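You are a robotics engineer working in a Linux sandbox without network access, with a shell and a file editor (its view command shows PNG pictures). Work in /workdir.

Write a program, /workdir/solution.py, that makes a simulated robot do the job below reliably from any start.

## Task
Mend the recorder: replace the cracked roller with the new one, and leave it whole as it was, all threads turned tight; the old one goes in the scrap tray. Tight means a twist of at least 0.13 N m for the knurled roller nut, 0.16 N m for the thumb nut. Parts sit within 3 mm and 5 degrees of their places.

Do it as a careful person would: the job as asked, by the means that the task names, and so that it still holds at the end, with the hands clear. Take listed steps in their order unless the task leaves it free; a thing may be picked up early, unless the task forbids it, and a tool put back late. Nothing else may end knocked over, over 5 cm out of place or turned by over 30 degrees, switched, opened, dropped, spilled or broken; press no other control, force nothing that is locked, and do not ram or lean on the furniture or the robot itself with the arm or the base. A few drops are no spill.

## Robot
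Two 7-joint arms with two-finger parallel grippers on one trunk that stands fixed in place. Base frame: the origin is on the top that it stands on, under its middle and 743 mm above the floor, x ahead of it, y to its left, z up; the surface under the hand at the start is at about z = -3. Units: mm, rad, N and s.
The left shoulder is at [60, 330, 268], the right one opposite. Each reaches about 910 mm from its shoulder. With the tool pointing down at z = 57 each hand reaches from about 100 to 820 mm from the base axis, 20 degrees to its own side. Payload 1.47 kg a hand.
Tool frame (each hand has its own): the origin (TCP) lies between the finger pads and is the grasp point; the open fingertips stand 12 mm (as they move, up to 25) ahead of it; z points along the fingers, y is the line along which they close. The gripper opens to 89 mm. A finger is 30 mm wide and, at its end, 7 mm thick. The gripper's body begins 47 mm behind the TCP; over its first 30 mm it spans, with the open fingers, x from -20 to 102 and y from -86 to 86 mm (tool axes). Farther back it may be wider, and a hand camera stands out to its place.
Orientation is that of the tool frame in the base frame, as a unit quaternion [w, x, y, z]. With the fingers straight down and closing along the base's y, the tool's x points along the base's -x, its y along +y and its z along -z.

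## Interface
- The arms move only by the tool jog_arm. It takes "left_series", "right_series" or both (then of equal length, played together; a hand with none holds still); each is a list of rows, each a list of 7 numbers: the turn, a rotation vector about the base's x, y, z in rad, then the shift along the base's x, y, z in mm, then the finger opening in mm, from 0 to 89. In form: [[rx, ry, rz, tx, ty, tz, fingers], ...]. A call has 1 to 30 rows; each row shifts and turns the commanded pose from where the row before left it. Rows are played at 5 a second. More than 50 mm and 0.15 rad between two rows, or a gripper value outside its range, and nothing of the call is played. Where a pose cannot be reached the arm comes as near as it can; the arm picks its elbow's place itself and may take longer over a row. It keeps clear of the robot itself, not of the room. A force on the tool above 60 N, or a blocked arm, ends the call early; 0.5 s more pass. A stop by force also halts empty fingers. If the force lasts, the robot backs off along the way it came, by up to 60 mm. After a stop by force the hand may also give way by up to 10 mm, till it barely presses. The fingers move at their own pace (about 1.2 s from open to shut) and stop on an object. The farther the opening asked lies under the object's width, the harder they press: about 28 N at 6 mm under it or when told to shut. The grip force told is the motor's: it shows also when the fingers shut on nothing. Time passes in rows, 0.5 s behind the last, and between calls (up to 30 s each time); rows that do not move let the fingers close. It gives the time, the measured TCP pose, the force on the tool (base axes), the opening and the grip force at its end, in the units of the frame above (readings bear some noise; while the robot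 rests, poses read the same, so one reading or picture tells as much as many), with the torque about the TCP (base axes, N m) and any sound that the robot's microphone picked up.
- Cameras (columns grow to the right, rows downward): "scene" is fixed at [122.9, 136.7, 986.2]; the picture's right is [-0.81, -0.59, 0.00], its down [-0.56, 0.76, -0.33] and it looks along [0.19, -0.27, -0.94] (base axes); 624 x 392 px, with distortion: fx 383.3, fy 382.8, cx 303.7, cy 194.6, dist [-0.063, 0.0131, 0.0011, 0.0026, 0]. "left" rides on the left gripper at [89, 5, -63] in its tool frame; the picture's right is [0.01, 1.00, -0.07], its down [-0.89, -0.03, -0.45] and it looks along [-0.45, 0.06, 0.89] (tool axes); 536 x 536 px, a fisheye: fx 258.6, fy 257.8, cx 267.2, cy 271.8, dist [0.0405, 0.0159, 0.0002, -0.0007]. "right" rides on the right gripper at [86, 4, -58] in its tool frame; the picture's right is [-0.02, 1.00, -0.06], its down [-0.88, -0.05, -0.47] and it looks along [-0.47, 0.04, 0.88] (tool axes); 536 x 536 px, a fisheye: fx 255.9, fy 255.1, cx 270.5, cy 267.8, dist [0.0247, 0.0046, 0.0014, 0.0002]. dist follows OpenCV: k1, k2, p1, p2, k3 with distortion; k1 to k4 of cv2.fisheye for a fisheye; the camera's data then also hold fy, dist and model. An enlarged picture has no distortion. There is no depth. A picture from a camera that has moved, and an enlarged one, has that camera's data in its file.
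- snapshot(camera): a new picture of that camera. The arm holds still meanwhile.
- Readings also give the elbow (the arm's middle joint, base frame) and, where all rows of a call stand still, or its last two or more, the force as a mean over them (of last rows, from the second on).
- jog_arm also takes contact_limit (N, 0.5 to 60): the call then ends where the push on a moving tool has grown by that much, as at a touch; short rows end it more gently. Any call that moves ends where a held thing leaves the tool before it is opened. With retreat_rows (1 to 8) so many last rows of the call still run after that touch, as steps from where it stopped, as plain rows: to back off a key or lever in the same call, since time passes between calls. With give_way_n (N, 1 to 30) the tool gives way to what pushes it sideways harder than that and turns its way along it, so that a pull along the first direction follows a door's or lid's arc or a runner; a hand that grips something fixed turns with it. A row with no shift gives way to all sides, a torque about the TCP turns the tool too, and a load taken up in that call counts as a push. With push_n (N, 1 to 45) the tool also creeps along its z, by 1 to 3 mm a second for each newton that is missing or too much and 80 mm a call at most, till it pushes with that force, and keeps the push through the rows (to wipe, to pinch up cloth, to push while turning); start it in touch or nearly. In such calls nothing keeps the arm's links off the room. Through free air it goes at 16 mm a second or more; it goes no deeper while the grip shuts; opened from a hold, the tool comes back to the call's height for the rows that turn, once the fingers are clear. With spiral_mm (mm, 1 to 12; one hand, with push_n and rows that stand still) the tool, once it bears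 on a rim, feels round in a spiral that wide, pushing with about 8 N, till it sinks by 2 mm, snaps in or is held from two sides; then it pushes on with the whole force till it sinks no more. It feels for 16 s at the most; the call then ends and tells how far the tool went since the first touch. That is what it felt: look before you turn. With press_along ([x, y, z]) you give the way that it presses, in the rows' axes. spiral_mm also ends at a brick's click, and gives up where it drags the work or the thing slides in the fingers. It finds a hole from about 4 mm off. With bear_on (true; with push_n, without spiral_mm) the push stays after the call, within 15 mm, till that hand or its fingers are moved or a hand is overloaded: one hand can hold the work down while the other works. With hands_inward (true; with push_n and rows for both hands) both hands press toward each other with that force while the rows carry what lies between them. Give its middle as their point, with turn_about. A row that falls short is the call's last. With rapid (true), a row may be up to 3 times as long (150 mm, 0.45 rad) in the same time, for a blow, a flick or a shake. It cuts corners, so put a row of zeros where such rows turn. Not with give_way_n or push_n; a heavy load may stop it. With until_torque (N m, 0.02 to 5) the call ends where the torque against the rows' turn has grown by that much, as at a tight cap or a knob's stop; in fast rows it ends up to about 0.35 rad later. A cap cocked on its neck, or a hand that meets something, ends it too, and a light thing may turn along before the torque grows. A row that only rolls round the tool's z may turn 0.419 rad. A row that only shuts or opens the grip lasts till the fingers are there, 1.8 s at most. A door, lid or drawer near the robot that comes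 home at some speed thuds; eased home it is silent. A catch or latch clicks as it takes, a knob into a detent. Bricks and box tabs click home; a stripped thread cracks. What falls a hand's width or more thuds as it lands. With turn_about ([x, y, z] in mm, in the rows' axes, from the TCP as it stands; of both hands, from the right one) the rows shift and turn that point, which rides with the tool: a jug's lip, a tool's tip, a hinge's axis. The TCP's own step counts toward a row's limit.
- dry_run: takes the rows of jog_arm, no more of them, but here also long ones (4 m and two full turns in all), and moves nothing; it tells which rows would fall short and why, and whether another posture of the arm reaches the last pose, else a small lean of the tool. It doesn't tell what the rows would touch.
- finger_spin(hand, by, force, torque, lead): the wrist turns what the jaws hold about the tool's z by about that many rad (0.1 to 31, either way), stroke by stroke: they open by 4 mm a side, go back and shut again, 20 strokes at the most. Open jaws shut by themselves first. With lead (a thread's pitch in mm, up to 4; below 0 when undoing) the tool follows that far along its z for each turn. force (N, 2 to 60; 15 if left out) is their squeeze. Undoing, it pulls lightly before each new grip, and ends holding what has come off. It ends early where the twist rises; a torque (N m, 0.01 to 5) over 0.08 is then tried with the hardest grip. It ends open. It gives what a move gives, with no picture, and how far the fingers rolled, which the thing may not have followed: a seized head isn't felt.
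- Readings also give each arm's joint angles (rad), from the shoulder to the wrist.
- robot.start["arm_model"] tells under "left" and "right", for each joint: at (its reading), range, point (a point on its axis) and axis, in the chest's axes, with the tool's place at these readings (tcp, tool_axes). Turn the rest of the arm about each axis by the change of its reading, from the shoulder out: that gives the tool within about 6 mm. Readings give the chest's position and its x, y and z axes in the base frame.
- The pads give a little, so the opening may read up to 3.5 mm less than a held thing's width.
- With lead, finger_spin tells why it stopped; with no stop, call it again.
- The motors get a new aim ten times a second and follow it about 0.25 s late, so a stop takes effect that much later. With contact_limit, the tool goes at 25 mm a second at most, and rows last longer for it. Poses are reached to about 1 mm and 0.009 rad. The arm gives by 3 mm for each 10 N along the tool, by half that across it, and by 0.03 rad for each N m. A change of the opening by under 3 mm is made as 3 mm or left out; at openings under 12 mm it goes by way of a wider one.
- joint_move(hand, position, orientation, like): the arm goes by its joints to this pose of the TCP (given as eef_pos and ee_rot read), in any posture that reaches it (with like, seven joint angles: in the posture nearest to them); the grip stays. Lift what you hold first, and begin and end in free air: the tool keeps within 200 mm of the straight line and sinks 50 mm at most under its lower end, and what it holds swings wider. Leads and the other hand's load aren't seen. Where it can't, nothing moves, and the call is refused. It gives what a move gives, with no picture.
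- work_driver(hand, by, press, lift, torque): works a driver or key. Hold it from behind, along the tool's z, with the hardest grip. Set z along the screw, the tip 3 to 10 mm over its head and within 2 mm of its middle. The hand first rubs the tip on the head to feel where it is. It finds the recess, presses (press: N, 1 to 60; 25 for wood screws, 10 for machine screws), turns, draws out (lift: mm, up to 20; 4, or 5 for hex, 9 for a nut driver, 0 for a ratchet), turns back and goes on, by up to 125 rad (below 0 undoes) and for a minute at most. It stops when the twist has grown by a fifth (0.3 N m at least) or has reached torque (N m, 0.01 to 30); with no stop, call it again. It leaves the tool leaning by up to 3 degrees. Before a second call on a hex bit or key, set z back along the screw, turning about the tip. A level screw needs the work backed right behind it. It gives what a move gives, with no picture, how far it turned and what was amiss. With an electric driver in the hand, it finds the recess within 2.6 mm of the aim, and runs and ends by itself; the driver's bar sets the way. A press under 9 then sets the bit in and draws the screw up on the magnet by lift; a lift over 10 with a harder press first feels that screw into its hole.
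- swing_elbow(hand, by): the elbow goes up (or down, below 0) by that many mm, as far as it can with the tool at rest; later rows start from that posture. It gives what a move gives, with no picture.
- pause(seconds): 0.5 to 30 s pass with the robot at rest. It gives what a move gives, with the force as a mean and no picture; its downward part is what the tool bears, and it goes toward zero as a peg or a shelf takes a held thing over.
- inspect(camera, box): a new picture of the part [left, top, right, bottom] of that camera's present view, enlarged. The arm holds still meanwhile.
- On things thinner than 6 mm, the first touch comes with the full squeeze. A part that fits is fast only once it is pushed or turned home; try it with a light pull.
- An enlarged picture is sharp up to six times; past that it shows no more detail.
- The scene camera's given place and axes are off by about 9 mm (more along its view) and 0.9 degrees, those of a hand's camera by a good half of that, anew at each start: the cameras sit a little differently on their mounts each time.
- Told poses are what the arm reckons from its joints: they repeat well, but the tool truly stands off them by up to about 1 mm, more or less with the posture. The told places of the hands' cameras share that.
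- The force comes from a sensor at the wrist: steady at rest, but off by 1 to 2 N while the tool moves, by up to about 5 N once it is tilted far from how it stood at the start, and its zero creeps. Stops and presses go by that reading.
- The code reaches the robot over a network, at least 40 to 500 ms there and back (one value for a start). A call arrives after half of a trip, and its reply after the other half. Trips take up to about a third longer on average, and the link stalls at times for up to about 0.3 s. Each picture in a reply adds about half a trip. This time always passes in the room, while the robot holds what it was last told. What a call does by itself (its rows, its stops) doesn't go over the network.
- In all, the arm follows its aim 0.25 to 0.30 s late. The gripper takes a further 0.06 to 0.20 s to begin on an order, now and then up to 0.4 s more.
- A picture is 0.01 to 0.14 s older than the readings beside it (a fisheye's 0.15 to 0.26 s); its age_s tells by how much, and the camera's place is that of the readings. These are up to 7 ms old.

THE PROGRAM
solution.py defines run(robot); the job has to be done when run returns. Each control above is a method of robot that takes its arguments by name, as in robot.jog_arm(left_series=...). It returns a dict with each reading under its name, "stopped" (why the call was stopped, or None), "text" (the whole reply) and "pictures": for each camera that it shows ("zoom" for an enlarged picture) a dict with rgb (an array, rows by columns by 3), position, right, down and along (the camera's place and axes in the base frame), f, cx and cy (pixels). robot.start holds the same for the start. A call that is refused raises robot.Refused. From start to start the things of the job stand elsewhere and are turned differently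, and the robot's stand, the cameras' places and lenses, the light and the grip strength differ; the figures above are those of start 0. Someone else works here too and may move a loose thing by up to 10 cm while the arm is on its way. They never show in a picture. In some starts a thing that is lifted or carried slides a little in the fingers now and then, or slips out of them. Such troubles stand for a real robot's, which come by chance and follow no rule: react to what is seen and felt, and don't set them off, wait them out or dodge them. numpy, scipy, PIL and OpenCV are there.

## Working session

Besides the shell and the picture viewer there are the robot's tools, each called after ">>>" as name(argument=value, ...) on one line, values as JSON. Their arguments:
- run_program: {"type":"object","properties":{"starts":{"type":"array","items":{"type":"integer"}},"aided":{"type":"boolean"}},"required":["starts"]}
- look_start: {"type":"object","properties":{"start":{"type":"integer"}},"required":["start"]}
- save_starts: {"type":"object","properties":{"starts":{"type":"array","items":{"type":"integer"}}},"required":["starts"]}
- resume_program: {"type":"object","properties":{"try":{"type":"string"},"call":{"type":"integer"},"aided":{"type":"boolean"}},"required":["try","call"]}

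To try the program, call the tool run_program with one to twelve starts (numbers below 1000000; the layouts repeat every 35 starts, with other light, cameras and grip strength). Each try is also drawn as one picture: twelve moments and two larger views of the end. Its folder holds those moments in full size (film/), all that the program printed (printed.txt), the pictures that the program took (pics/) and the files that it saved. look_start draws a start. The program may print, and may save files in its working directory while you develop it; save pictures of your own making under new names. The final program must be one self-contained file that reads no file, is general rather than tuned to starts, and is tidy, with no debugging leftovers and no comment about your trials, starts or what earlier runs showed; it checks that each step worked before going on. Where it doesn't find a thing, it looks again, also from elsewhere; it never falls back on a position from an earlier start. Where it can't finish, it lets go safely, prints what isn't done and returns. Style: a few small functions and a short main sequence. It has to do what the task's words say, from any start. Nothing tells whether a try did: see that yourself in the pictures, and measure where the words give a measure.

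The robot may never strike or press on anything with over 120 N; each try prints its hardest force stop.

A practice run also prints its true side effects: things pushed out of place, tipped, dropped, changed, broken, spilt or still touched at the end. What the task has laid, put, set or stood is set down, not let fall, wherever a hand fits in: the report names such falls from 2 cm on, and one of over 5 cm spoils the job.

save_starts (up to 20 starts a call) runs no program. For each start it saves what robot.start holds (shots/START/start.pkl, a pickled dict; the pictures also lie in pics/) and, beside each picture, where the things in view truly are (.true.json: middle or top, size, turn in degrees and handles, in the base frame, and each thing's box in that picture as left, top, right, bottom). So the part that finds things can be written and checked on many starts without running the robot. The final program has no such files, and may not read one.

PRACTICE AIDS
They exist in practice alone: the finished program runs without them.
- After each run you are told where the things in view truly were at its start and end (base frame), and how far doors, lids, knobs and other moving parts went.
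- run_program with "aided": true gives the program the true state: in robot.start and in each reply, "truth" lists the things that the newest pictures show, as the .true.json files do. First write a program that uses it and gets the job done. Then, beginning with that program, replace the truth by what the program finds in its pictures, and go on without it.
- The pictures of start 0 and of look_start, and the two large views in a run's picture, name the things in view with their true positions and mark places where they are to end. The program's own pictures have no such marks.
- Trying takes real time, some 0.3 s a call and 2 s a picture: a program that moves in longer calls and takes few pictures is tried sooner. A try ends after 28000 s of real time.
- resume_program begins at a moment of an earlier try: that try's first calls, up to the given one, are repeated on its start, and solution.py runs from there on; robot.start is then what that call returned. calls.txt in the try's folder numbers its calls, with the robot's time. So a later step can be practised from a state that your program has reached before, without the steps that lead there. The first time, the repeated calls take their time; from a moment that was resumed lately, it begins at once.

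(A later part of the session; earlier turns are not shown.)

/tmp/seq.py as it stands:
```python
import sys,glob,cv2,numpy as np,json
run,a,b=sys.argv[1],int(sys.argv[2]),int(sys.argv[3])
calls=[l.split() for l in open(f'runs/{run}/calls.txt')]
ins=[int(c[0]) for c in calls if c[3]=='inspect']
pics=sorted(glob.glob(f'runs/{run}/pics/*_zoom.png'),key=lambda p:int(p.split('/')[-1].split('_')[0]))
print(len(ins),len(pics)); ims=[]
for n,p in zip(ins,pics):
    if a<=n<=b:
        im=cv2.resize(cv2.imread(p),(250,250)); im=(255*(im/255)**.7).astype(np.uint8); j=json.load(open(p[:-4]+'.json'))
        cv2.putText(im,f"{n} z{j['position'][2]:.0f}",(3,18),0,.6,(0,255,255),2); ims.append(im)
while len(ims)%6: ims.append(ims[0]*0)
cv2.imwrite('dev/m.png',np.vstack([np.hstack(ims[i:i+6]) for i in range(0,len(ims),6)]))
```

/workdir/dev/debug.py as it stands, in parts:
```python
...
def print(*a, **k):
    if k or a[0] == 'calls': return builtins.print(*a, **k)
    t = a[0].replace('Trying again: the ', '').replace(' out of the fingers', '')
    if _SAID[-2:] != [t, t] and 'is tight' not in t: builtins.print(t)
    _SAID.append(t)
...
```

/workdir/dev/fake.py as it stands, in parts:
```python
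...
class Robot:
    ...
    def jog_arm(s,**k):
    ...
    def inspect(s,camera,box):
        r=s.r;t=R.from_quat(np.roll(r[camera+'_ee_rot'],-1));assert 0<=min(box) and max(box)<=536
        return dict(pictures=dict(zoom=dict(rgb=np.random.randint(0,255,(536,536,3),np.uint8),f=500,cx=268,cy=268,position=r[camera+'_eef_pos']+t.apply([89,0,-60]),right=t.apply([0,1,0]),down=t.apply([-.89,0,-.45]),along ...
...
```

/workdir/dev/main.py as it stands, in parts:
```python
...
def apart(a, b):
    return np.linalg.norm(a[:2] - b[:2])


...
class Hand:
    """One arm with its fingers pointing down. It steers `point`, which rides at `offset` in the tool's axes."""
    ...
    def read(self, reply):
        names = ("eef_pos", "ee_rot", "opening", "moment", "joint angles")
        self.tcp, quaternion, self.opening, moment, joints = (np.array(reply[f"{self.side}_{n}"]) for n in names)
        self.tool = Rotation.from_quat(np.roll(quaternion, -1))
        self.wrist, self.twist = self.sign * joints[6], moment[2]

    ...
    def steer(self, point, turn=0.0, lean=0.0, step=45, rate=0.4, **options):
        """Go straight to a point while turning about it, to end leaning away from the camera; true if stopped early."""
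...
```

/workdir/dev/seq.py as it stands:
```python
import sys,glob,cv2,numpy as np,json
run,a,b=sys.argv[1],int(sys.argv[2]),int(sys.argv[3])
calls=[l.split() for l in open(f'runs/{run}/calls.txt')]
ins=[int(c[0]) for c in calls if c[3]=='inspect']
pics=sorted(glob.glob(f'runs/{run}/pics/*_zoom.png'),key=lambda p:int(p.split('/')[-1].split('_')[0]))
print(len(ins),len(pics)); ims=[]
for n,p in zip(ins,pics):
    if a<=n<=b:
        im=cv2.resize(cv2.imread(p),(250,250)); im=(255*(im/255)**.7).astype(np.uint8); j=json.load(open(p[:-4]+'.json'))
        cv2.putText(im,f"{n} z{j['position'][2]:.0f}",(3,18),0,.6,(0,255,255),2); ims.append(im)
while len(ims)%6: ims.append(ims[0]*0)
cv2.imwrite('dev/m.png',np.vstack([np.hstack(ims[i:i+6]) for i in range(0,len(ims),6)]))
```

View /workdir/runs/049_start250/film.png

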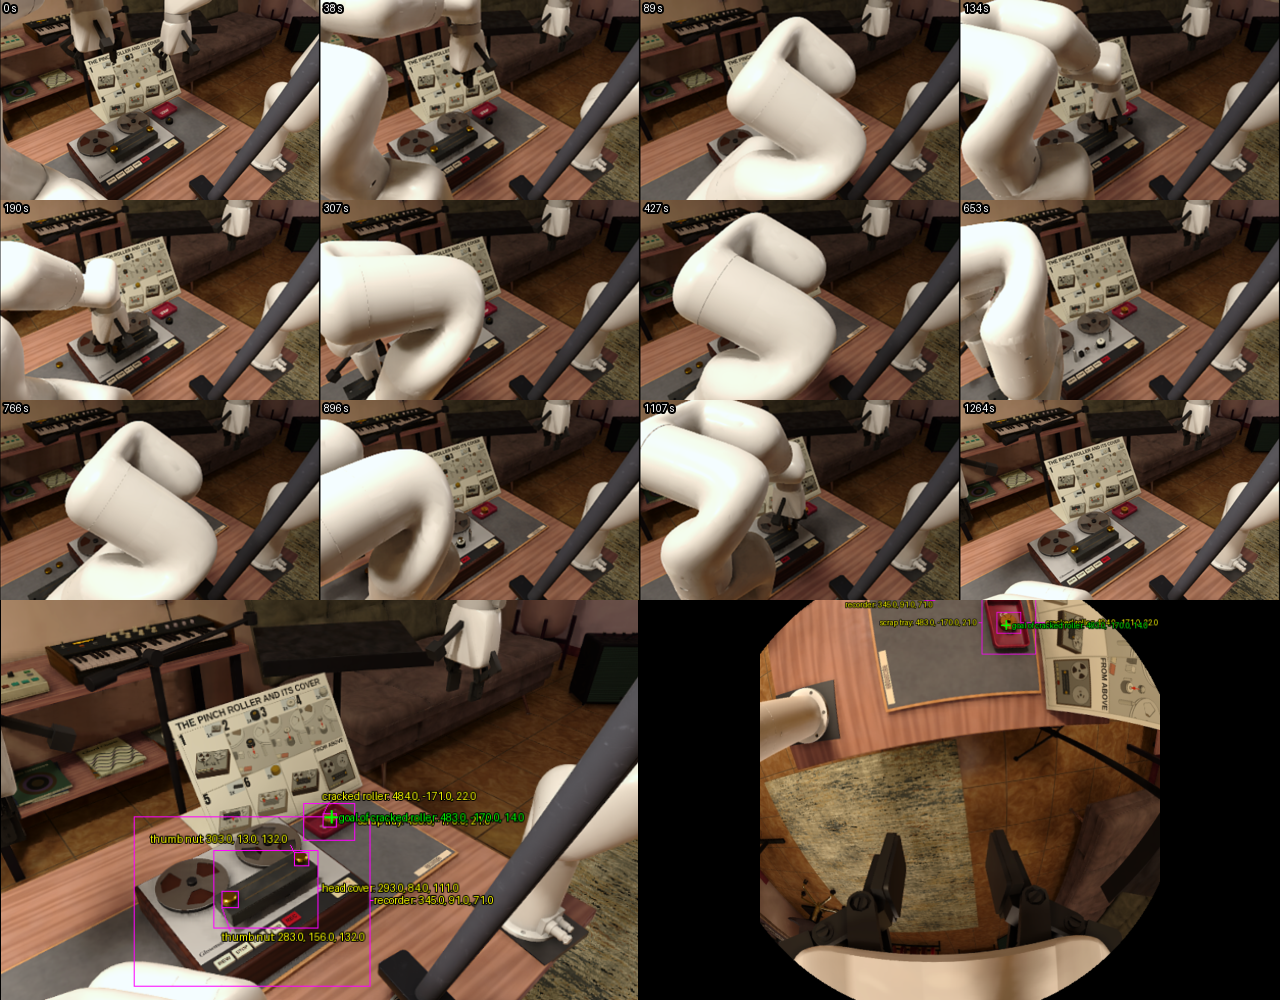

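```bash
cd /workdir && python3 dev/seq.py 049_start247 165 365; python3 - <<'EOF'
def show(run, a, b):
    rows = [l.split() for l in open(f'/workdir/runs/{run}/calls.txt')]
    print(run, ' '.join((f"[{r[0]}]" if int(r[0]) % 10 == 0 else '') + ('I' if r[3] == 'inspect' else '%.1f' % (float(r[1]) - float(p[1]))) for p, r in zip(rows[a-2:b], rows[a-1:b])))
show('049_start247', 172, 362); show('049_start252', 552, 690); show('049_start250', 392, 500)
EOF
```

```text
114 114
049_start247 I 2.0 0.9 0.8 0.8 0.8 3.1 1.2 [180]3.4 1.3 3.4 1.2 3.5 1.2 3.5 1.2 3.4 1.3 [190]3.4 1.2 3.5 1.3 3.4 1.4 2.3 1.0 1.4 2.1 [200]1.2 1.7 2.0 1.0 1.4 2.4 1.3 I 2.1 0.8 [210]3.0 1.4 3.5 1.0 3.4 1.2 3.5 1.0 3.4 1.5 [220]3.4 1.2 3.4 1.4 3.5 1.2 3.4 1.5 3.4 1.1 [230]1.4 3.2 1.5 1.8 1.9 1.0 1.4 2.3 1.2 I [240]2.1 0.8 0.9 0.8 2.8 1.3 3.4 1.0 3.5 1.4 [250]3.4 1.0 3.5 1.2 3.5 1.3 3.4 1.2 3.5 1.2 [260]3.4 1.2 3.5 1.2 1.2 3.4 1.4 2.9 1.8 1.1 [270]1.3 1.3 1.3 I 2.1 0.8 0.9 0.8 2.8 1.2 [280]3.5 1.2 3.5 1.4 3.4 1.0 3.5 1.4 3.4 1.1 [290]3.4 1.2 4.3 1.8 3.4 1.2 3.5 1.2 1.3 3.4 [300]1.4 2.3 1.8 1.1 1.4 1.8 1.3 I 2.0 0.8 [310]0.9 0.8 0.8 0.9 0.8 1.0 2.9 1.4 3.4 1.2 [320]3.5 1.4 4.2 2.1 3.4 1.4 4.2 1.9 3.4 1.2 [330]3.4 1.5 3.4 1.4 3.5 1.1 1.0 3.5 1.6 4.3 [340]1.1 1.8 3.5 1.2 3.4 1.3 1.2 3.4 1.5 3.4 [350]1.8 1.0 0.9 3.7 4.8 2.1 1.4 1.2 0.9 0.8 [360]I 1.5 2.4
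049_start252 I 2.4 1.1 3.9 1.8 1.4 3.5 1.6 [560]1.4 1.5 1.6 1.7 1.0 1.1 1.0 1.0 1.1 1.0 [570]1.0 1.1 1.0 1.1 1.0 1.0 1.0 1.0 1.1 1.0 [580]1.0 1.1 1.0 1.0 1.0 1.1 1.0 1.0 1.2 1.5 [590]1.6 2.3 1.5 1.6 1.7 1.2 1.0 1.0 1.0 1.0 [600]1.1 1.0 1.1 1.0 1.1 1.1 1.0 1.1 1.0 1.1 [610]1.0 1.0 1.1 1.0 1.0 1.1 1.0 1.0 1.1 1.2 [620]1.7 1.4 5.9 1.9 3.5 1.6 2.2 1.5 1.8 1.5 [630]1.0 1.1 1.0 1.0 1.1 1.1 1.0 1.1 1.0 1.0 [640]1.2 1.1 1.0 1.0 1.1 1.0 1.0 1.1 1.0 1.0 [650]1.1 1.0 1.1 1.0 1.5 1.7 1.6 6.2 1.2 3.4 [660]1.7 8.1 2.0 3.4 1.6 6.9 2.2 3.4 1.4 8.1 [670]1.2 3.4 1.7 5.3 1.2 2.8 1.6 1.9 1.1 1.0 [680]1.1 1.0 1.0 1.0 2.2 1.1 1.0 I 1.4 1.8 [690]1.2
049_start250 I 1.9 0.9 3.6 1.5 1.2 3.2 1.5 [400]2.5 1.1 1.6 1.5 0.8 0.8 0.8 0.9 0.8 0.8 [410]0.9 0.8 0.9 0.8 0.8 0.9 0.8 0.8 0.9 0.8 [420]0.8 0.9 0.8 0.9 0.8 0.8 0.9 0.8 1.0 1.4 [430]1.7 5.6 1.0 3.2 1.5 4.2 1.3 3.4 1.2 4.8 [440]1.2 2.9 1.2 0.8 0.9 0.9 0.9 0.8 0.8 0.8 [450]0.9 0.8 0.8 0.9 0.8 0.8 0.8 0.9 0.8 0.8 [460]0.9 0.8 0.8 0.9 0.8 0.9 0.8 1.1 1.5 1.4 [470]9.1 2.0 3.4 1.5 7.7 2.3 3.4 1.2 3.1 1.3 [480]1.6 1.4 0.9 0.8 0.8 0.9 0.8 0.9 0.8 0.8 [490]0.9 0.8 0.8 1.3 1.0 0.8 1.4 I 1.6 0.8 [500]1.0
```

View /workdir/dev/m.png

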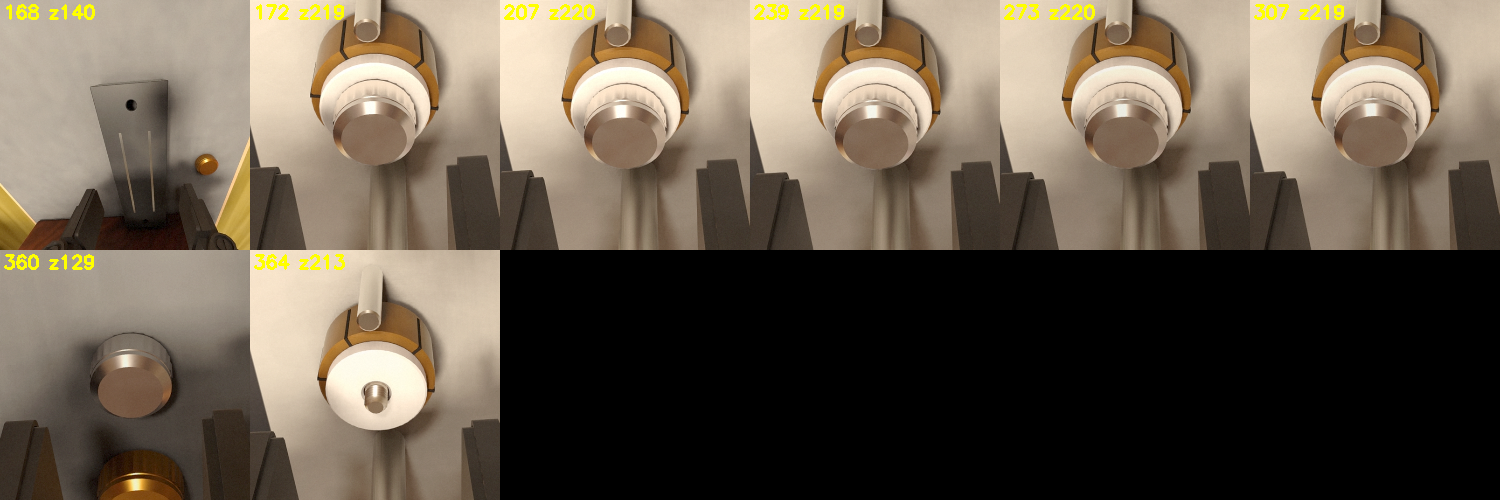

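```bash
cd /workdir && grep -l finger_spin dev/*.py runs/*/solution.py | head; grep -h "finger_spin" dev/*.py runs/*/solution.py | sort | uniq -c | cut -c1-200 | head; cat > dev/probe_base.py <<'EOF'


def run(robot):
    hand = Hand.__new__(Hand)
    hand.robot, hand.side, hand.sign = robot, "left", 1
    hand.offset, hand.jaws, hand.load = np.zeros(3), 27.5, None
    hand.read(robot.start); hand.aim, hand.aim_tool = hand.tcp, hand.tool
    p = hand.tcp.copy(); out = []
    def yaw():
        r = robot.inspect(camera="left", box=[168, 168, 368, 368])
        y = [t["yaw"] for t in r.get("truth", []) if "nut" in t["name"] and apart(np.array(t["centre"]), p) < 9]
        return int(y[0]) if y else None
    def say(what=None):
        out.append("%.2f@%s" % (hand.twist, yaw()))
        if what: print(what, hand.tcp - p, "j7", hand.wrist, "op", hand.opening, " ".join(out).replace("0.", ".")); out.clear()
    def text(r): print([l for l in r["text"].splitlines() if not l.startswith(("right", "chest", "left_e", "left_j", "left j"))])
    experiment(robot, hand, p, say, yaw, text, out)
EOF
cat > dev/exp.py <<'EOF'


def experiment(robot, hand, p, say, yaw, text, out):
    say("start"); text(robot.jog_arm(left_series=[[0] * 7])); hand.jaws = 0
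    for i in range(14):
        hand.steer(p, 0.05); out.append("%.2f" % hand.twist)
    say("steps")
    r = robot.finger_spin(hand="left", by=-1.5, force=60); hand.read(r); text(r); say("spin 60")
    r = robot.finger_spin(hand="left", by=-1.5, force=60, torque=0.6); hand.read(r); text(r); say("spin 60 torque")
    r = robot.finger_spin(hand="left", by=-3, force=60, torque=0.6, lead=-1); hand.read(r); text(r); say("spin 60 torque lead")
EOF
cat dev/main.py dev/probe_base.py dev/exp.py > solution.py
```

```text
dev/lib0.py
runs/004_start0/solution.py
runs/005_start0/solution.py
runs/006_start0/solution.py
runs/007_start0/solution.py
runs/008_start0/solution.py
runs/009_start0/solution.py
runs/010_start0/solution.py
runs/011_start0/solution.py
runs/012_start0/solution.py
      2         s.r=s.robot.finger_spin(hand=s.side,**k);return s.r
     20         s.r=s.robot.finger_spin(hand=s.side,**k);s.aim=s.pos;s.aimrot=s.rot;s.cmd=s.opening;return s.r
```

>>> resume_program(try="049_start247", call=178, aided=true)

```text
start 247: the program ran to its end; ended at 360 s after 23 calls; force stops 0; side effects: the hand isn't clear of reeler worn; picture: runs/050_start247/film.png
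truly, at the start (base frame, mm): new roller middle [374.0, -147.0, 18.0], turned -171.0 degrees; head cover middle [306.0, 98.0, 107.0], turned -97.0 degrees; thumb nut middle [314.0, 167.0, 127.0], turned -97.0 degrees; thumb nut middle [298.0, 29.0, 127.0], turned -97.0 degrees; scrap tray top [426.0, -200.0, 13.0], turned -113.0 degrees; scrap tray middle [426.0, -200.0, 20.0], turned -113.0 degrees; leaflet middle [595.0, -187.0, 131.0], turned -97.0 degrees; recorder middle [356.0, 92.0, 69.0], turned -97.0 degrees; recorder work board middle [361.0, 91.0, 4.0], turned -97.0 degrees
truly, at the end (base frame, mm): new roller middle [374.0, -147.0, 18.0], turned -171.0 degrees; nylon washer middle [303.0, 69.0, 97.0], turned -97.0 degrees; head cover middle [420.0, 330.0, 23.0], turned -96.0 degrees; knurled roller nut middle [303.0, 69.0, 105.0], turned -96.0 degrees; thumb nut middle [492.0, 321.0, 16.0], turned 131.0 degrees; thumb nut middle [418.0, 295.0, 16.0], turned 163.0 degrees; cracked roller middle [303.0, 69.0, 86.0], turned -97.0 degrees; scrap tray top [426.0, -200.0, 13.0], turned -113.0 degrees; recorder middle [356.0, 92.0, 69.0], turned -97.0 degrees; recorder work board middle [361.0, 91.0, 4.0], turned -97.0 degrees; scrap tray middle [426.0, -200.0, 20.0], turned -113.0 degrees; leaflet middle [595.0, -187.0, 131.0], turned -97.0 degrees; music stand desk middle [729.0, -585.0, 260.0], turned to 0.0 degrees (shut 0.0, open 55.0)
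truly, parts that move: music stand desk turns from 0 (shut) to 55 (open) degrees: 0 at the start, 0 to 0 on the way, 0 at the end; snare drum second tension screw turns from 0 (shut) to 360 (open) degrees: -0 at the start, -0 to -0 on the way, -0 at the end; snare drum third tension screw turns from 0 (shut) to 360 (open) degrees: -0 at the start, -0 to -0 on the way, -0 at the end
start [0. 0. 0.] j7 -2.395 op 27.2 .00@-97
['t: 314.9', 'left_wrist_force: [0.4, -2.7, -0.5]', 'left_mean force: [0.2, -1.42, -0.55]', 'left_moment: [0.0, 0.02, 0.04]', 'left_opening: 18.0', 'left_grip_force: 27.5']
steps [ 0.  -0.4  0.1] j7 -1.728 op 18.0 -.15 -.20 -.21 -.18 -.14 -.14 -.08 -.12 -.12 -.09 -.14 -.16 -.17 -.19 -.19@-96
['t: 339.7', 'left_wrist_force: [0.1, -0.1, -0.5]', 'left_mean force: [0.06, -0.01, -0.53]', 'left_moment: [0.02, 0.01, 0.0]', 'left_opening: 28.0', 'left_grip_force: 0.1', 'fingers rolled: -0.419', 'strokes: 2', 'stopped: it turns too hard, or the strokes slip, at about 0.26 N m']
spin 60 [ 0.  -0.5 -0.2] j7 -1.339 op 28.0 .00@-96
['t: 347.2', 'left_wrist_force: [0.0, 0.0, -0.8]', 'left_mean force: [0.14, 0.05, -0.7]', 'left_moment: [0.01, -0.02, 0.0]', 'left_opening: 28.0', 'left_grip_force: 0.1', 'fingers rolled: -1.501', 'strokes: 2']
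spin 60 torque [ 0.4 -0.5 -0.6] j7 0.138 op 28.0 .00@-96
['t: 359.4', 'left_wrist_force: [-0.1, -0.1, -0.6]', 'left_mean force: [0.08, -0.17, -0.5]', 'left_moment: [0.02, -0.02, 0.01]', 'left_opening: 28.5', 'left_grip_force: 0.1', 'fingers rolled: -3.002', 'strokes: 2']
spin 60 torque lead [ 0.3 -0.3 -0.3] j7 2.787 op 28.5 .01@-96
```

```bash
cd /workdir && cmp dev/main.py dev/main_v9.py && cp dev/main.py solution.py && wc solution.py && cat dev/exp.py && cat dev/probe_base.py && ls
```

```text
  932  5418 43605 solution.py


def experiment(robot, hand, p, say, yaw, text, out):
    say("start"); text(robot.jog_arm(left_series=[[0] * 7])); hand.jaws = 0
    for i in range(14):
        hand.steer(p, 0.05); out.append("%.2f" % hand.twist)
    say("steps")
    r = robot.finger_spin(hand="left", by=-1.5, force=60); hand.read(r); text(r); say("spin 60")
    r = robot.finger_spin(hand="left", by=-1.5, force=60, torque=0.6); hand.read(r); text(r); say("spin 60 torque")
    r = robot.finger_spin(hand="left", by=-3, force=60, torque=0.6, lead=-1); hand.read(r); text(r); say("spin 60 torque lead")


def run(robot):
    hand = Hand.__new__(Hand)
    hand.robot, hand.side, hand.sign = robot, "left", 1
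    hand.offset, hand.jaws, hand.load = np.zeros(3), 27.5, None
    hand.read(robot.start); hand.aim, hand.aim_tool = hand.tcp, hand.tool
    p = hand.tcp.copy(); out = []
    def yaw():
        r = robot.inspect(camera="left", box=[168, 168, 368, 368])
        y = [t["yaw"] for t in r.get("truth", []) if "nut" in t["name"] and apart(np.array(t["centre"]), p) < 9]
        return int(y[0]) if y else None
    def say(what=None):
        out.append("%.2f@%s" % (hand.twist, yaw()))
        if what: print(what, hand.tcp - p, "j7", hand.wrist, "op", hand.opening, " ".join(out).replace("0.", ".")); out.clear()
    def text(r): print([l for l in r["text"].splitlines() if not l.startswith(("right", "chest", "left_e", "left_j", "left j"))])
    experiment(robot, hand, p, say, yaw, text, out)
__pycache__
dev
pics
runs
shots
solution.py
start0
```

```bash
cd /workdir && sed -n 1,420p dev/main.py
```

```text
"""Replace a tape recorder's cracked pinch roller.

The left hand takes off the thumb nuts, the head cover, the roller nut and the washer and lays them on
the mat. The right hand puts the old roller in the scrap tray and fits the new one. The left hand then
puts everything back and turns the nuts tight. Parts are found by fitting their outlines to the hand
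cameras' pictures; heights are found by touch. Units: mm, rad, N and N m.
"""
from collections import namedtuple
from contextlib import suppress
from itertools import cycle, islice, product
from operator import itemgetter

import cv2
import numpy as np
from scipy import ndimage
from scipy.optimize import least_squares, minimize
from scipy.spatial.transform import Rotation

UP = np.array([0.0, 0.0, 1.0])
PLAN = 480       # cells along each side of a plan view
MATCH = 0.42     # least score of an outline that counts as found
CLEAR = 0.58     # score at which a search looks no further
SWEEP = 2.9      # the wrist is used up to this angle either way
PITCH = 1.0      # of all three threads
HOVER = 22       # gap under the fingertips for a close look
LOOKOUTS = ((290, 60), (290, -60), (290, 180), (400, 60))  # views that together take in the table before the robot


class Trouble(Exception):
    """A step did not work."""


# ---------------------------------------------------------------- geometry

def unit(vector):
    return vector / np.linalg.norm(vector)


def bearing(vector):
    return np.arctan2(vector[1], vector[0])


def apart(a, b):
    return np.linalg.norm(a[:2] - b[:2])


def wrapped(angle):
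    return (angle + np.pi) % (2 * np.pi) - np.pi


def placed(points, pose):
    """Points carried to a pose, which is x, y, z, yaw and the tilts about x and y."""
    return points @ Rotation.from_euler("zxy", pose[3:]).as_matrix().T + pose[:3]


def on_level(eye, points, level):
    """Where the rays from an eye through points meet a level."""
    rays = points - eye
    return eye + rays * (level - eye[2]) / rays[..., 2:]


def rim(pose, half_x, half_y=None):
    """Points all round a level circle or rectangle."""
    if half_y is None:
        return placed(arc(half_x, step=3), pose)
    corners = np.array([[1, 1, 0], [1, -1, 0], [-1, -1, 0], [-1, 1, 0]]) * [half_x, half_y, 0]
    return placed(np.linspace(corners, np.roll(corners, 1, 0), 60).reshape(-1, 3), pose)


def within(edge, point):
    """How far a point lies inside a rim; below 0 if outside."""
    return cv2.pointPolygonTest(cv2.convexHull(np.float32(edge[:, :2])), point[:2].tolist(), True)


# ---------------------------------------------------------------- shapes

def arc(radius, depth=0.0, start=-180, end=180, step=10):
    angles = np.radians(np.arange(start, end + 1, step))
    return np.c_[radius * np.cos(angles), radius * np.sin(angles), np.full(len(angles), -depth)]


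def mirrored(start, end, count):
    """A line and its images across the x and y axes."""
    return [np.linspace(start, end, count + 1) * [x, y, 1] for x in (1, -1) for y in (1, -1)]


def strokes(*curves):
    return np.concatenate([np.stack([curve[:-1], curve[1:]], 1) for curve in curves])


def upturned(nut):
    return nut._replace(outline=strokes(arc(nut.width / 2 - 0.2), arc(4.1, step=15)), lean=1.4)


def propped(shape, slope):
    """A long shape that slopes down toward y."""
    return shape._replace(outline=placed(shape.outline, np.r_[0, 0, 0, 0, -slope, 0]), lean=slope)


def on_side(shape, *rings):
    """A round shape lying with its top toward y. Each of its rings is a radius and a depth under the top."""
    radius, length = shape.width / 2, shape.height
    edges = [arc(r, 0, 10, 170, 20)[:, [0, 2, 1]] + [0, length / 2 - depth, -radius] for r, depth in rings]
    flanks = mirrored([radius + 0.15, 0, -radius], [radius + 0.15, length / 3, -radius], 2 + len(rings))
    return Shape(strokes(*edges, *flanks), shape.width, length, shape.width, radius - 7, lean=0.8)


# Sizes hold for a recorder with its posts SPAN apart and are scaled to the one that is found. Heights count from
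# the mat. Outlines count from the middle of the top, and round ones have their x toward the camera. `spare` is how
# much of a part is left under the fingertips, and `lean` how far a fallen part is tilted to drop on its next face.
Shape = namedtuple("Shape", "outline width length height spare lean", defaults=[0.0])
THUMB_NUT = Shape(strokes(arc(9.58), arc(11.64, 2.06), arc(11.7, 4.2, -60, 60)), 23.3, 23.3, 13.1, 2.5)
ROLLER_NUT = Shape(strokes(arc(7.6), arc(9.65, 2.05)), 19.2, 19.2, 11.1, 2.5)
WASHER = Shape(strokes(arc(13.6, 0.55, 90, 270), arc(13.6, 4.55, -90, 90), arc(4.1, step=20)), 27.3, 27.3, 5.0, 1.2)
ROLLER = Shape(strokes(arc(16.18, 0.6, 90, 270, 5), arc(16.1, 17.2, -80, 80), arc(6.83, 0.4, -140, 140)),
               32.3, 32.3, 17.2, 2.5)
COVER = Shape(strokes(*mirrored([27.1, 0, 0], [27.1, 86, 0], 7), *mirrored([0, 86.3, 0], [27, 86.3, 0], 7),
                      *mirrored([13.1, 0, 0], [13.1, 52, 0], 3)), 54.5, 173.0, 27.0, 8.0)
FALLEN_THUMB_NUT = upturned(THUMB_NUT), on_side(THUMB_NUT, (9.6, 0), (11.6, 2.1), (11.7, 4.2), (11.5, 13.1))
FALLEN_ROLLER_NUT = upturned(ROLLER_NUT), on_side(ROLLER_NUT, (7.6, 0), (9.6, 2.1), (9.7, 4.2), (9.5, 11.1))
FALLEN_ROLLER = (on_side(ROLLER, (16, 0.3), (16, 16.9)),)
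FALLEN_COVER = (propped(COVER, 0.58),)
PIN = strokes(arc(2.0, step=20), arc(3.1, 1.5, 60, 300, 20), *mirrored([0, 3.08, -1.5], [0, 3.08, -6.5], 3))
TYRE = strokes(arc(11.5, 0, -35, 35, 5), arc(11.5, 0, 145, 215, 5))
SPAN, SPINDLE_Y = 145.0, -30.1
NUT_TOP, STUD_TOP, COVER_TOP, SPINDLE_TOP, REEL_TOP, DECK_TOP = 129.0, 123.8, 115.9, 99.4, 80.0, 67.0

# What stands in the gripper's way, in the recorder's frame: x, y, top, and a radius or two half sides.
CASE = (52, 0, DECK_TOP, 136, 162)
FIXTURES = (CASE,
            (112, 81, REEL_TOP, 65), (112, -81, REEL_TOP, 65), (112, 81, 90, 10), (112, -81, 90, 10),  # reels, hubs
            (0, SPAN / 2, STUD_TOP, 5), (0, -SPAN / 2, STUD_TOP, 5),  # posts
            (0, -20, SPINDLE_TOP, 4, 13), (3, 33, 90, 8, 20),  # spindle with capstan, heads
            (-59, 61, 90, 10, 80), (310, -260, 250, 75, 220))  # keys, leaflet
# Where there is room to turn a fallen part over: x, y and the way the hand leans.
TURNING_PLACES = {"nut": (165, 336, 1.75), "roller": (25, -225, 0.0), "cover": (66, 280, -np.pi / 2)}


# ---------------------------------------------------------------- seeing

class Plan:
    """A picture redrawn as seen from above, true to scale on the level of `centre`."""

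    def __init__(self, picture, eye, axes, centre, half):
        self.eye, self.centre, self.step = eye, np.array(centre), 2 * half / PLAN
        self.blur = max(0.8, 0.18 / self.step)
        rays = (self.point(np.dstack(np.indices((PLAN, PLAN)))) - eye) @ axes.T
        pixels = rays[..., :2] / np.maximum(rays[..., 2:], 1) * picture["f"] + [picture["cx"], picture["cy"]]
        self.rgb = cv2.remap(np.float32(picture["rgb"]), np.float32(pixels - 0.5), None, cv2.INTER_LINEAR,
                             borderMode=cv2.BORDER_REPLICATE)

    def point(self, cells):
        return self.centre + (np.asarray(cells) - PLAN / 2) * self.step @ np.eye(3)[:2]

    def edges(self, blur):
        """Edges as complex numbers: twice their direction, and their strength against their surroundings."""
        along_x, along_y = np.gradient(cv2.GaussianBlur(np.sqrt(self.rgb + 8), (0, 0), blur), axis=(0, 1))
        slope = (along_x + 1j * along_y) * blur
        energy = (np.abs(slope) ** 2).sum(-1) + 1e-9
        around = 3 * cv2.GaussianBlur(energy, (0, 0), 2.5 * blur) + 0.08 ** 2
        return np.complex64(-(slope ** 2).sum(-1) / np.sqrt(energy * around))

    def trace(self, outline, pose):
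        """The cells on which an outline's strokes fall, and their directions in the form of edges()."""
        ends = on_level(self.eye, placed(outline, pose), self.centre[2]) - self.centre
        return ends.mean(1)[:, :2] / self.step + PLAN / 2, np.exp(2j * np.angle((ends[:, 1] - ends[:, 0]) @ [1, 1j, 0]))

    def scan(self, outline, reach, yaws, lifts):
        """The likeliest poses of an outline within `reach` of the centre, best first."""
        field, span, found = self.edges(2 * self.blur), int(reach / self.step), []
        for yaw, level in product(yaws, self.centre[2] + np.array(lifts)):
            cells, directions = self.trace(outline, np.r_[on_level(self.eye, self.centre, level), yaw, 0, 0])
            stencil = np.zeros_like(field)
            np.add.at(stencil, tuple(np.clip(cells.round().astype(int), 0, PLAN - 1).T), directions)
            pair = [np.dstack([f.real, f.imag]) for f in (field, stencil[span:-span, span:-span])]
            scores = cv2.matchTemplate(*pair, cv2.TM_CCORR) / len(cells)
            for i, j in np.argwhere((scores == cv2.dilate(scores, np.ones((25, 25)))) & (scores > MATCH / 2)):
                top = on_level(self.eye, self.point(np.r_[i, j] - span + PLAN / 2), level)
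                found.append((scores[i, j], np.r_[top, yaw, 0, 0]))
        return [pose for score, pose in sorted(found, key=itemgetter(0), reverse=True)]

    def refine(self, outline, pose, freedom):
        """An outline's best pose near a guess, and its score. `freedom` tells if its yaw and tilts may change."""
        ways = np.diag(np.r_[1, 1, 0, np.array(freedom) / outline.max()])
        ways[2, :3] = (pose[:3] - self.eye) / outline.max()
        ways = ways[ways.any(1)]

        def misfit(change):
            cells, directions = self.trace(outline, pose + change @ ways)
            return -(ndimage.map_coordinates(field, cells.T, order=1) / directions).real.mean()

        for blur in (2 * self.blur, self.blur):
            field, simplex = self.edges(blur), np.eye(len(ways) + 1, len(ways), -1) * blur * self.step
            best = minimize(misfit, simplex[0], method="Nelder-Mead",
                            options={"initial_simplex": simplex, "xatol": 0.005, "fatol": 0.001})
            pose = pose + best.x @ ways
        return pose, -best.fun

    def tyre_colour(self, pose):
        """The colour of the tyre of a roller at that pose; perished rubber is brown."""
        cells = np.clip(self.trace(TYRE, pose)[0].astype(int), 0, PLAN - 1)
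        red, _, blue = np.median(self.rgb[tuple(cells.T)], axis=0)
        return "brown" if red > 1.6 * blue + 10 else "black"


def scout(hand, outline, near, reach, yaws=None, lifts=(0,)):
    """Take a plan round a point and scan it, at those yaws (none for round things) and heights over the point."""
    yaws = [bearing(hand.eye - near)] if yaws is None else yaws
    highest = on_level(hand.eye, near, near[2] + max(lifts))
    points = on_level(hand.eye, np.vstack([placed(outline[:, 0], np.r_[highest, yaw, 0, 0]) for yaw in yaws]), near[2])
    plan = hand.look(near, np.vstack([points + [x, y, 0] for x, y in product((-reach - 1, reach + 1), repeat=2)]))
    return plan, plan.scan(outline, reach, yaws, lifts)


def best_fit(hand, outline, near, reach, yaws=None, lifts=(0,), tilted=False, colour=None):
    """The best pose of an outline near a point, and its score: 0 if it is much tilted or of the wrong colour."""
    plan, guesses = scout(hand, outline, near, reach, yaws, lifts)
    pose, score = plan.refine(outline, guesses[0], (yaws is not None, tilted, tilted)) if guesses else (None, 0)
    plausible = score and np.hypot(*pose[4:]) < 0.3 and colour in (None, plan.tyre_colour(pose))
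    return pose, score if plausible else 0


def spot(*where, **options):
    """The pose that best_fit gives, or None if the outline isn't seen there."""
    pose, score = best_fit(*where, **options)
    return pose if score >= MATCH else None


# ---------------------------------------------------------------- moving

def fingertips(opening):
    """How far the fingertips stand ahead of the TCP."""
    return np.sqrt(55 ** 2 - (opening / 2 - 9) ** 2) - 30


class Hand:
    """One arm with its fingers pointing down. It steers `point`, which rides at `offset` in the tool's axes."""

    def __init__(self, robot, side, parts):
        self.robot, self.side, self.sign = robot, side, 1 if side == "left" else -1
        self.offset, self.jaws, self.load = np.zeros(3), 89, None
        self.recorder, self.parts, self.tray = None, parts, np.empty((0, 3))
        self.read(robot.start)
        self.aim, self.aim_tool = self.tcp, self.tool
        self.shoulder = np.array(robot.start["arm_model"][side]["point"][0])
        self.lens = robot.start["pictures"][side]
        self.mount = self.tool.inv().apply(self.lens["position"] - self.tcp)
        self.axes = self.tool.inv().apply([self.lens[axis] for axis in ("right", "down", "along")])
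        self.camera_shift, self.camera_turn = np.zeros(3), np.zeros(3)

    def read(self, reply):
        names = ("eef_pos", "ee_rot", "opening", "moment", "joint angles")
        self.tcp, quaternion, self.opening, moment, joints = (np.array(reply[f"{self.side}_{n}"]) for n in names)
        self.tool = Rotation.from_quat(np.roll(quaternion, -1))
        self.wrist, self.twist = self.sign * joints[6], moment[2]

    @property
    def point(self):
        return self.tcp + self.tool.apply(self.offset)

    @property
    def eye(self):
        return self.tcp + self.tool.apply(self.mount + self.camera_shift)

    @property
    def yaw(self):
        return bearing(self.aim_tool.apply([-1, 0, 0]))

    def jog(self, rows, **options):
        """Play rows of turns and shifts, keeping track of the commanded pose; true if they were stopped early."""
        for batch in np.array_split(np.c_[rows, np.full(len(rows), self.jaws)], (len(rows) + 29) // 30):
            reply = self.robot.jog_arm(**{f"{self.side}_series": batch.tolist()}, **options)
            self.read(reply)
            for row in batch:
                self.aim, self.aim_tool = self.aim + row[3:6], Rotation.from_rotvec(row[:3]) * self.aim_tool
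            if reply["stopped"] and "contact_limit" in options:
                self.aim[2] = self.tcp[2]
            elif reply["stopped"] or "push_n" in options or "out of reach" in reply["text"]:
                self.aim, self.aim_tool = self.tcp, self.tool
            if self.load and self.opening < self.load.width - 5:
                part, self.load = self.load, None
                part.pose[:2], part.lost = self.point[:2], True
                raise Trouble(f"the {part.name} slipped out of the fingers")
            if reply["stopped"]:
                return True
        return False

    def grip(self, opening):
        self.jaws = opening
        self.jog(np.zeros((1, 6)))

    def steer(self, point, turn=0.0, lean=0.0, step=45, rate=0.4, **options):
        """Go straight to a point while turning about it, to end leaning away from the camera; true if stopped early."""
        start, leaning = self.aim + self.aim_tool.apply(self.offset), np.arcsin(self.aim_tool.apply([1, 0, 0])[2])
        way = np.linalg.norm(point - start) + abs(turn) * np.linalg.norm(self.offset[:2])
        count = min(max(way / step, abs(turn) / 0.14), max(way / 1.5, abs(turn) / rate)) + abs(lean - leaning) / 0.1
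        angles = np.linspace([leaning, self.yaw], [lean, self.yaw + turn], int(count) + 2)
        tools = Rotation.concatenate([self.aim_tool, Rotation.from_euler("yz", angles[1:] + [np.pi, 0])])
        path = np.linspace(start, point, len(angles)) - tools.apply(self.offset)
        return self.jog(np.c_[(tools[1:] * tools[:-1].inv()).as_rotvec(), np.diff(path, axis=0)], **options)

    def move(self, point, turn=0.0, **options):
        """Steer through free air. The next move makes good part of the error that is left."""
        stopped = self.steer(point, turn, **options)
        self.aim = (self.aim + self.tcp) / 2
        self.aim_tool = Rotation.concatenate([self.aim_tool, self.tool]).mean([3, 1])
        if stopped or np.linalg.norm(point - self.point) > 6:
            raise Trouble(f"the {self.side} hand did not get to {np.round(point)}")

    def settle(self, point):
        """Come down gently and exactly on a point."""
        self.move(point + UP * 3, step=5, contact_limit=4)
        for attempt in range(8):
            self.move(point, step=5, contact_limit=4)
            if max(apart(point, self.point), abs(point - self.point)[2]) < 0.4 + 0.05 * attempt:
                break

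    def feel(self, rise, step, limit=3):
        """Go straight up or down; true if something held the hand back."""
        count = int(abs(rise) / step) + 1
        return self.jog([np.r_[0, 0, 0, UP * rise / count]] * count, contact_limit=limit)

    def touch(self, level, beyond=6):
        """Go down to a touch; tells how far above `level` it came."""
        if self.point[2] < level + 8 or not self.feel(level + 4 - self.point[2], 4, 4):
            self.feel(level - beyond - self.point[2], 1.5)
        return self.point[2] - level

    def reaches(self, point):
        return 178 < apart(point, self.shoulder) < 650

    def turn_for(self, point, yaw):
        """The turn that gives the hand that yaw at that place, and the wrist's angle there."""
        unturned = self.wrist + bearing(self.tcp - self.shoulder) - bearing(point - self.shoulder)
        wrist = wrapped(unturned + yaw - self.yaw)
        return wrist - unturned, wrist

    def travel(self, point, yaw):
        """Go up, across and down; for more than a short step, up till the recorder is cleared."""
        level = point[2]
        if self.recorder and (apart(point, self.point) > 8 or abs(self.turn_for(point, yaw)[0]) > 0.2):
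            level = max(level, self.recorder.at(0, 0, NUT_TOP)[2] + 42 - self.offset[2])
        if self.point[2] < level - 3:
            self.move(np.r_[self.point[:2], level])
        self.move(np.r_[point[:2], level], self.turn_for(point, yaw)[0], step=25 if self.load else 45)
        if point[2] < level:
            self.move(point, contact_limit=6)

    def withdraw(self):
        self.travel(np.array([360, 400 * self.sign, 330]), self.sign * np.pi / 2)

    def look(self, centre, points):
        """A plan round `centre`, made from an enlarged picture that takes in those points."""
        rays = self.tool.inv().apply(points - self.eye) @ self.axes.T
        sideways = np.linalg.norm(rays[:, :2], axis=1, keepdims=True)
        pixels = rays[:, :2] / sideways * np.arctan2(sideways, rays[:, 2:]) * self.lens["f"]
        pixels = np.clip(pixels + [self.lens["cx"], self.lens["cy"]], 8, len(self.lens["rgb"]) - 8)
        box = np.r_[pixels.min(0) - 8, pixels.max(0) + 8].astype(int).tolist()
        picture = self.robot.inspect(camera=self.side, box=box)["pictures"]["zoom"]
        axes = Rotation.from_rotvec(self.tool.apply(self.camera_turn)).apply(
            [picture[axis] for axis in ("right", "down", "along")])
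        eye = picture["position"] + self.tool.apply(self.camera_shift)
        return Plan(picture, eye, axes, centre, abs(points - centre).max())


# ---------------------------------------------------------------- the recorder and its parts

class Recorder:
    """The recorder's frame: on the mat under the cover's middle, x to the rear, y to the left."""

    def __init__(self, cover_top, yaw, scale):
        self.yaw, self.scale = yaw, scale
        self.pose = np.r_[cover_top - UP * COVER_TOP * scale, yaw, 0, 0]
        self.rims = [rim(np.r_[self.at(x, y, top), yaw, 0, 0], *np.multiply(size, scale))
                     for x, y, top, *size in FIXTURES]
        self.case = self.rims[FIXTURES.index(CASE)]

    def at(self, x, y, z):
        return placed(np.array([x, y, z]) * self.scale, self.pose)


class Part:
    """A part, the hand that works it, the y of its pins, its top's height on them, and where it is laid aside."""

    def __init__(self, name, hand, shape, pins, top, rest, fallen=(), twist=0.0, colour=None):
        recorder = hand.recorder
        self.name, self.hand, self.shapes, self.twist, self.colour = name, hand, (shape, *fallen), twist, colour
        self.pins = [recorder.at(0, y, SPINDLE_TOP if y == SPINDLE_Y else STUD_TOP) for y in pins]
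        self.seat = np.r_[recorder.at(0, np.mean(pins), top), recorder.yaw, 0, 0]
        self.rest = np.r_[recorder.at(*rest, shape.height), recorder.yaw, 0, 0]
        self.pose, self.lost, self.done, self.failed_grips = self.seat.copy(), False, False, []
        self.assume(shape)
        hand.parts.append(self)

    def assume(self, shape):
        """Take the part to lie as one of its shapes."""
        self.outline, self.width, self.length, self.height, self.spare = (
            size * self.hand.recorder.scale for size in shape[:-1])
        self.lean, self.round, self.long = shape.lean, shape.width == shape.length, shape.length == COVER.length
        self.open = self.width + (14 if self.long else 9)
        self.offset = np.array([0, 0, fingertips(self.width) + self.spare - self.height])

    def on_pin(self):
        return apart(self.pose, self.seat) < 8

    def yaws(self, yaw, degrees, step=1.5):
        return None if self.round else yaw + np.radians(np.arange(-degrees, degrees + 1, step))

    def failed_yaws(self, pose):
        """The hand's yaws in the grips that failed at that place."""
        return [yaw for place, yaw in self.failed_grips if apart(place, pose) < 12]

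    def surroundings(self):
        """The rims of the fixtures and of the other parts."""
        return self.hand.recorder.rims + [rim(other.pose, other.width / 2, None if other.round else other.length / 2)
                                          for other in self.hand.parts if not (other is self or other.lost)]


def survey(hand, x, y):
    """Look round a place on the table for the recorder's head cover with its two nuts."""
```

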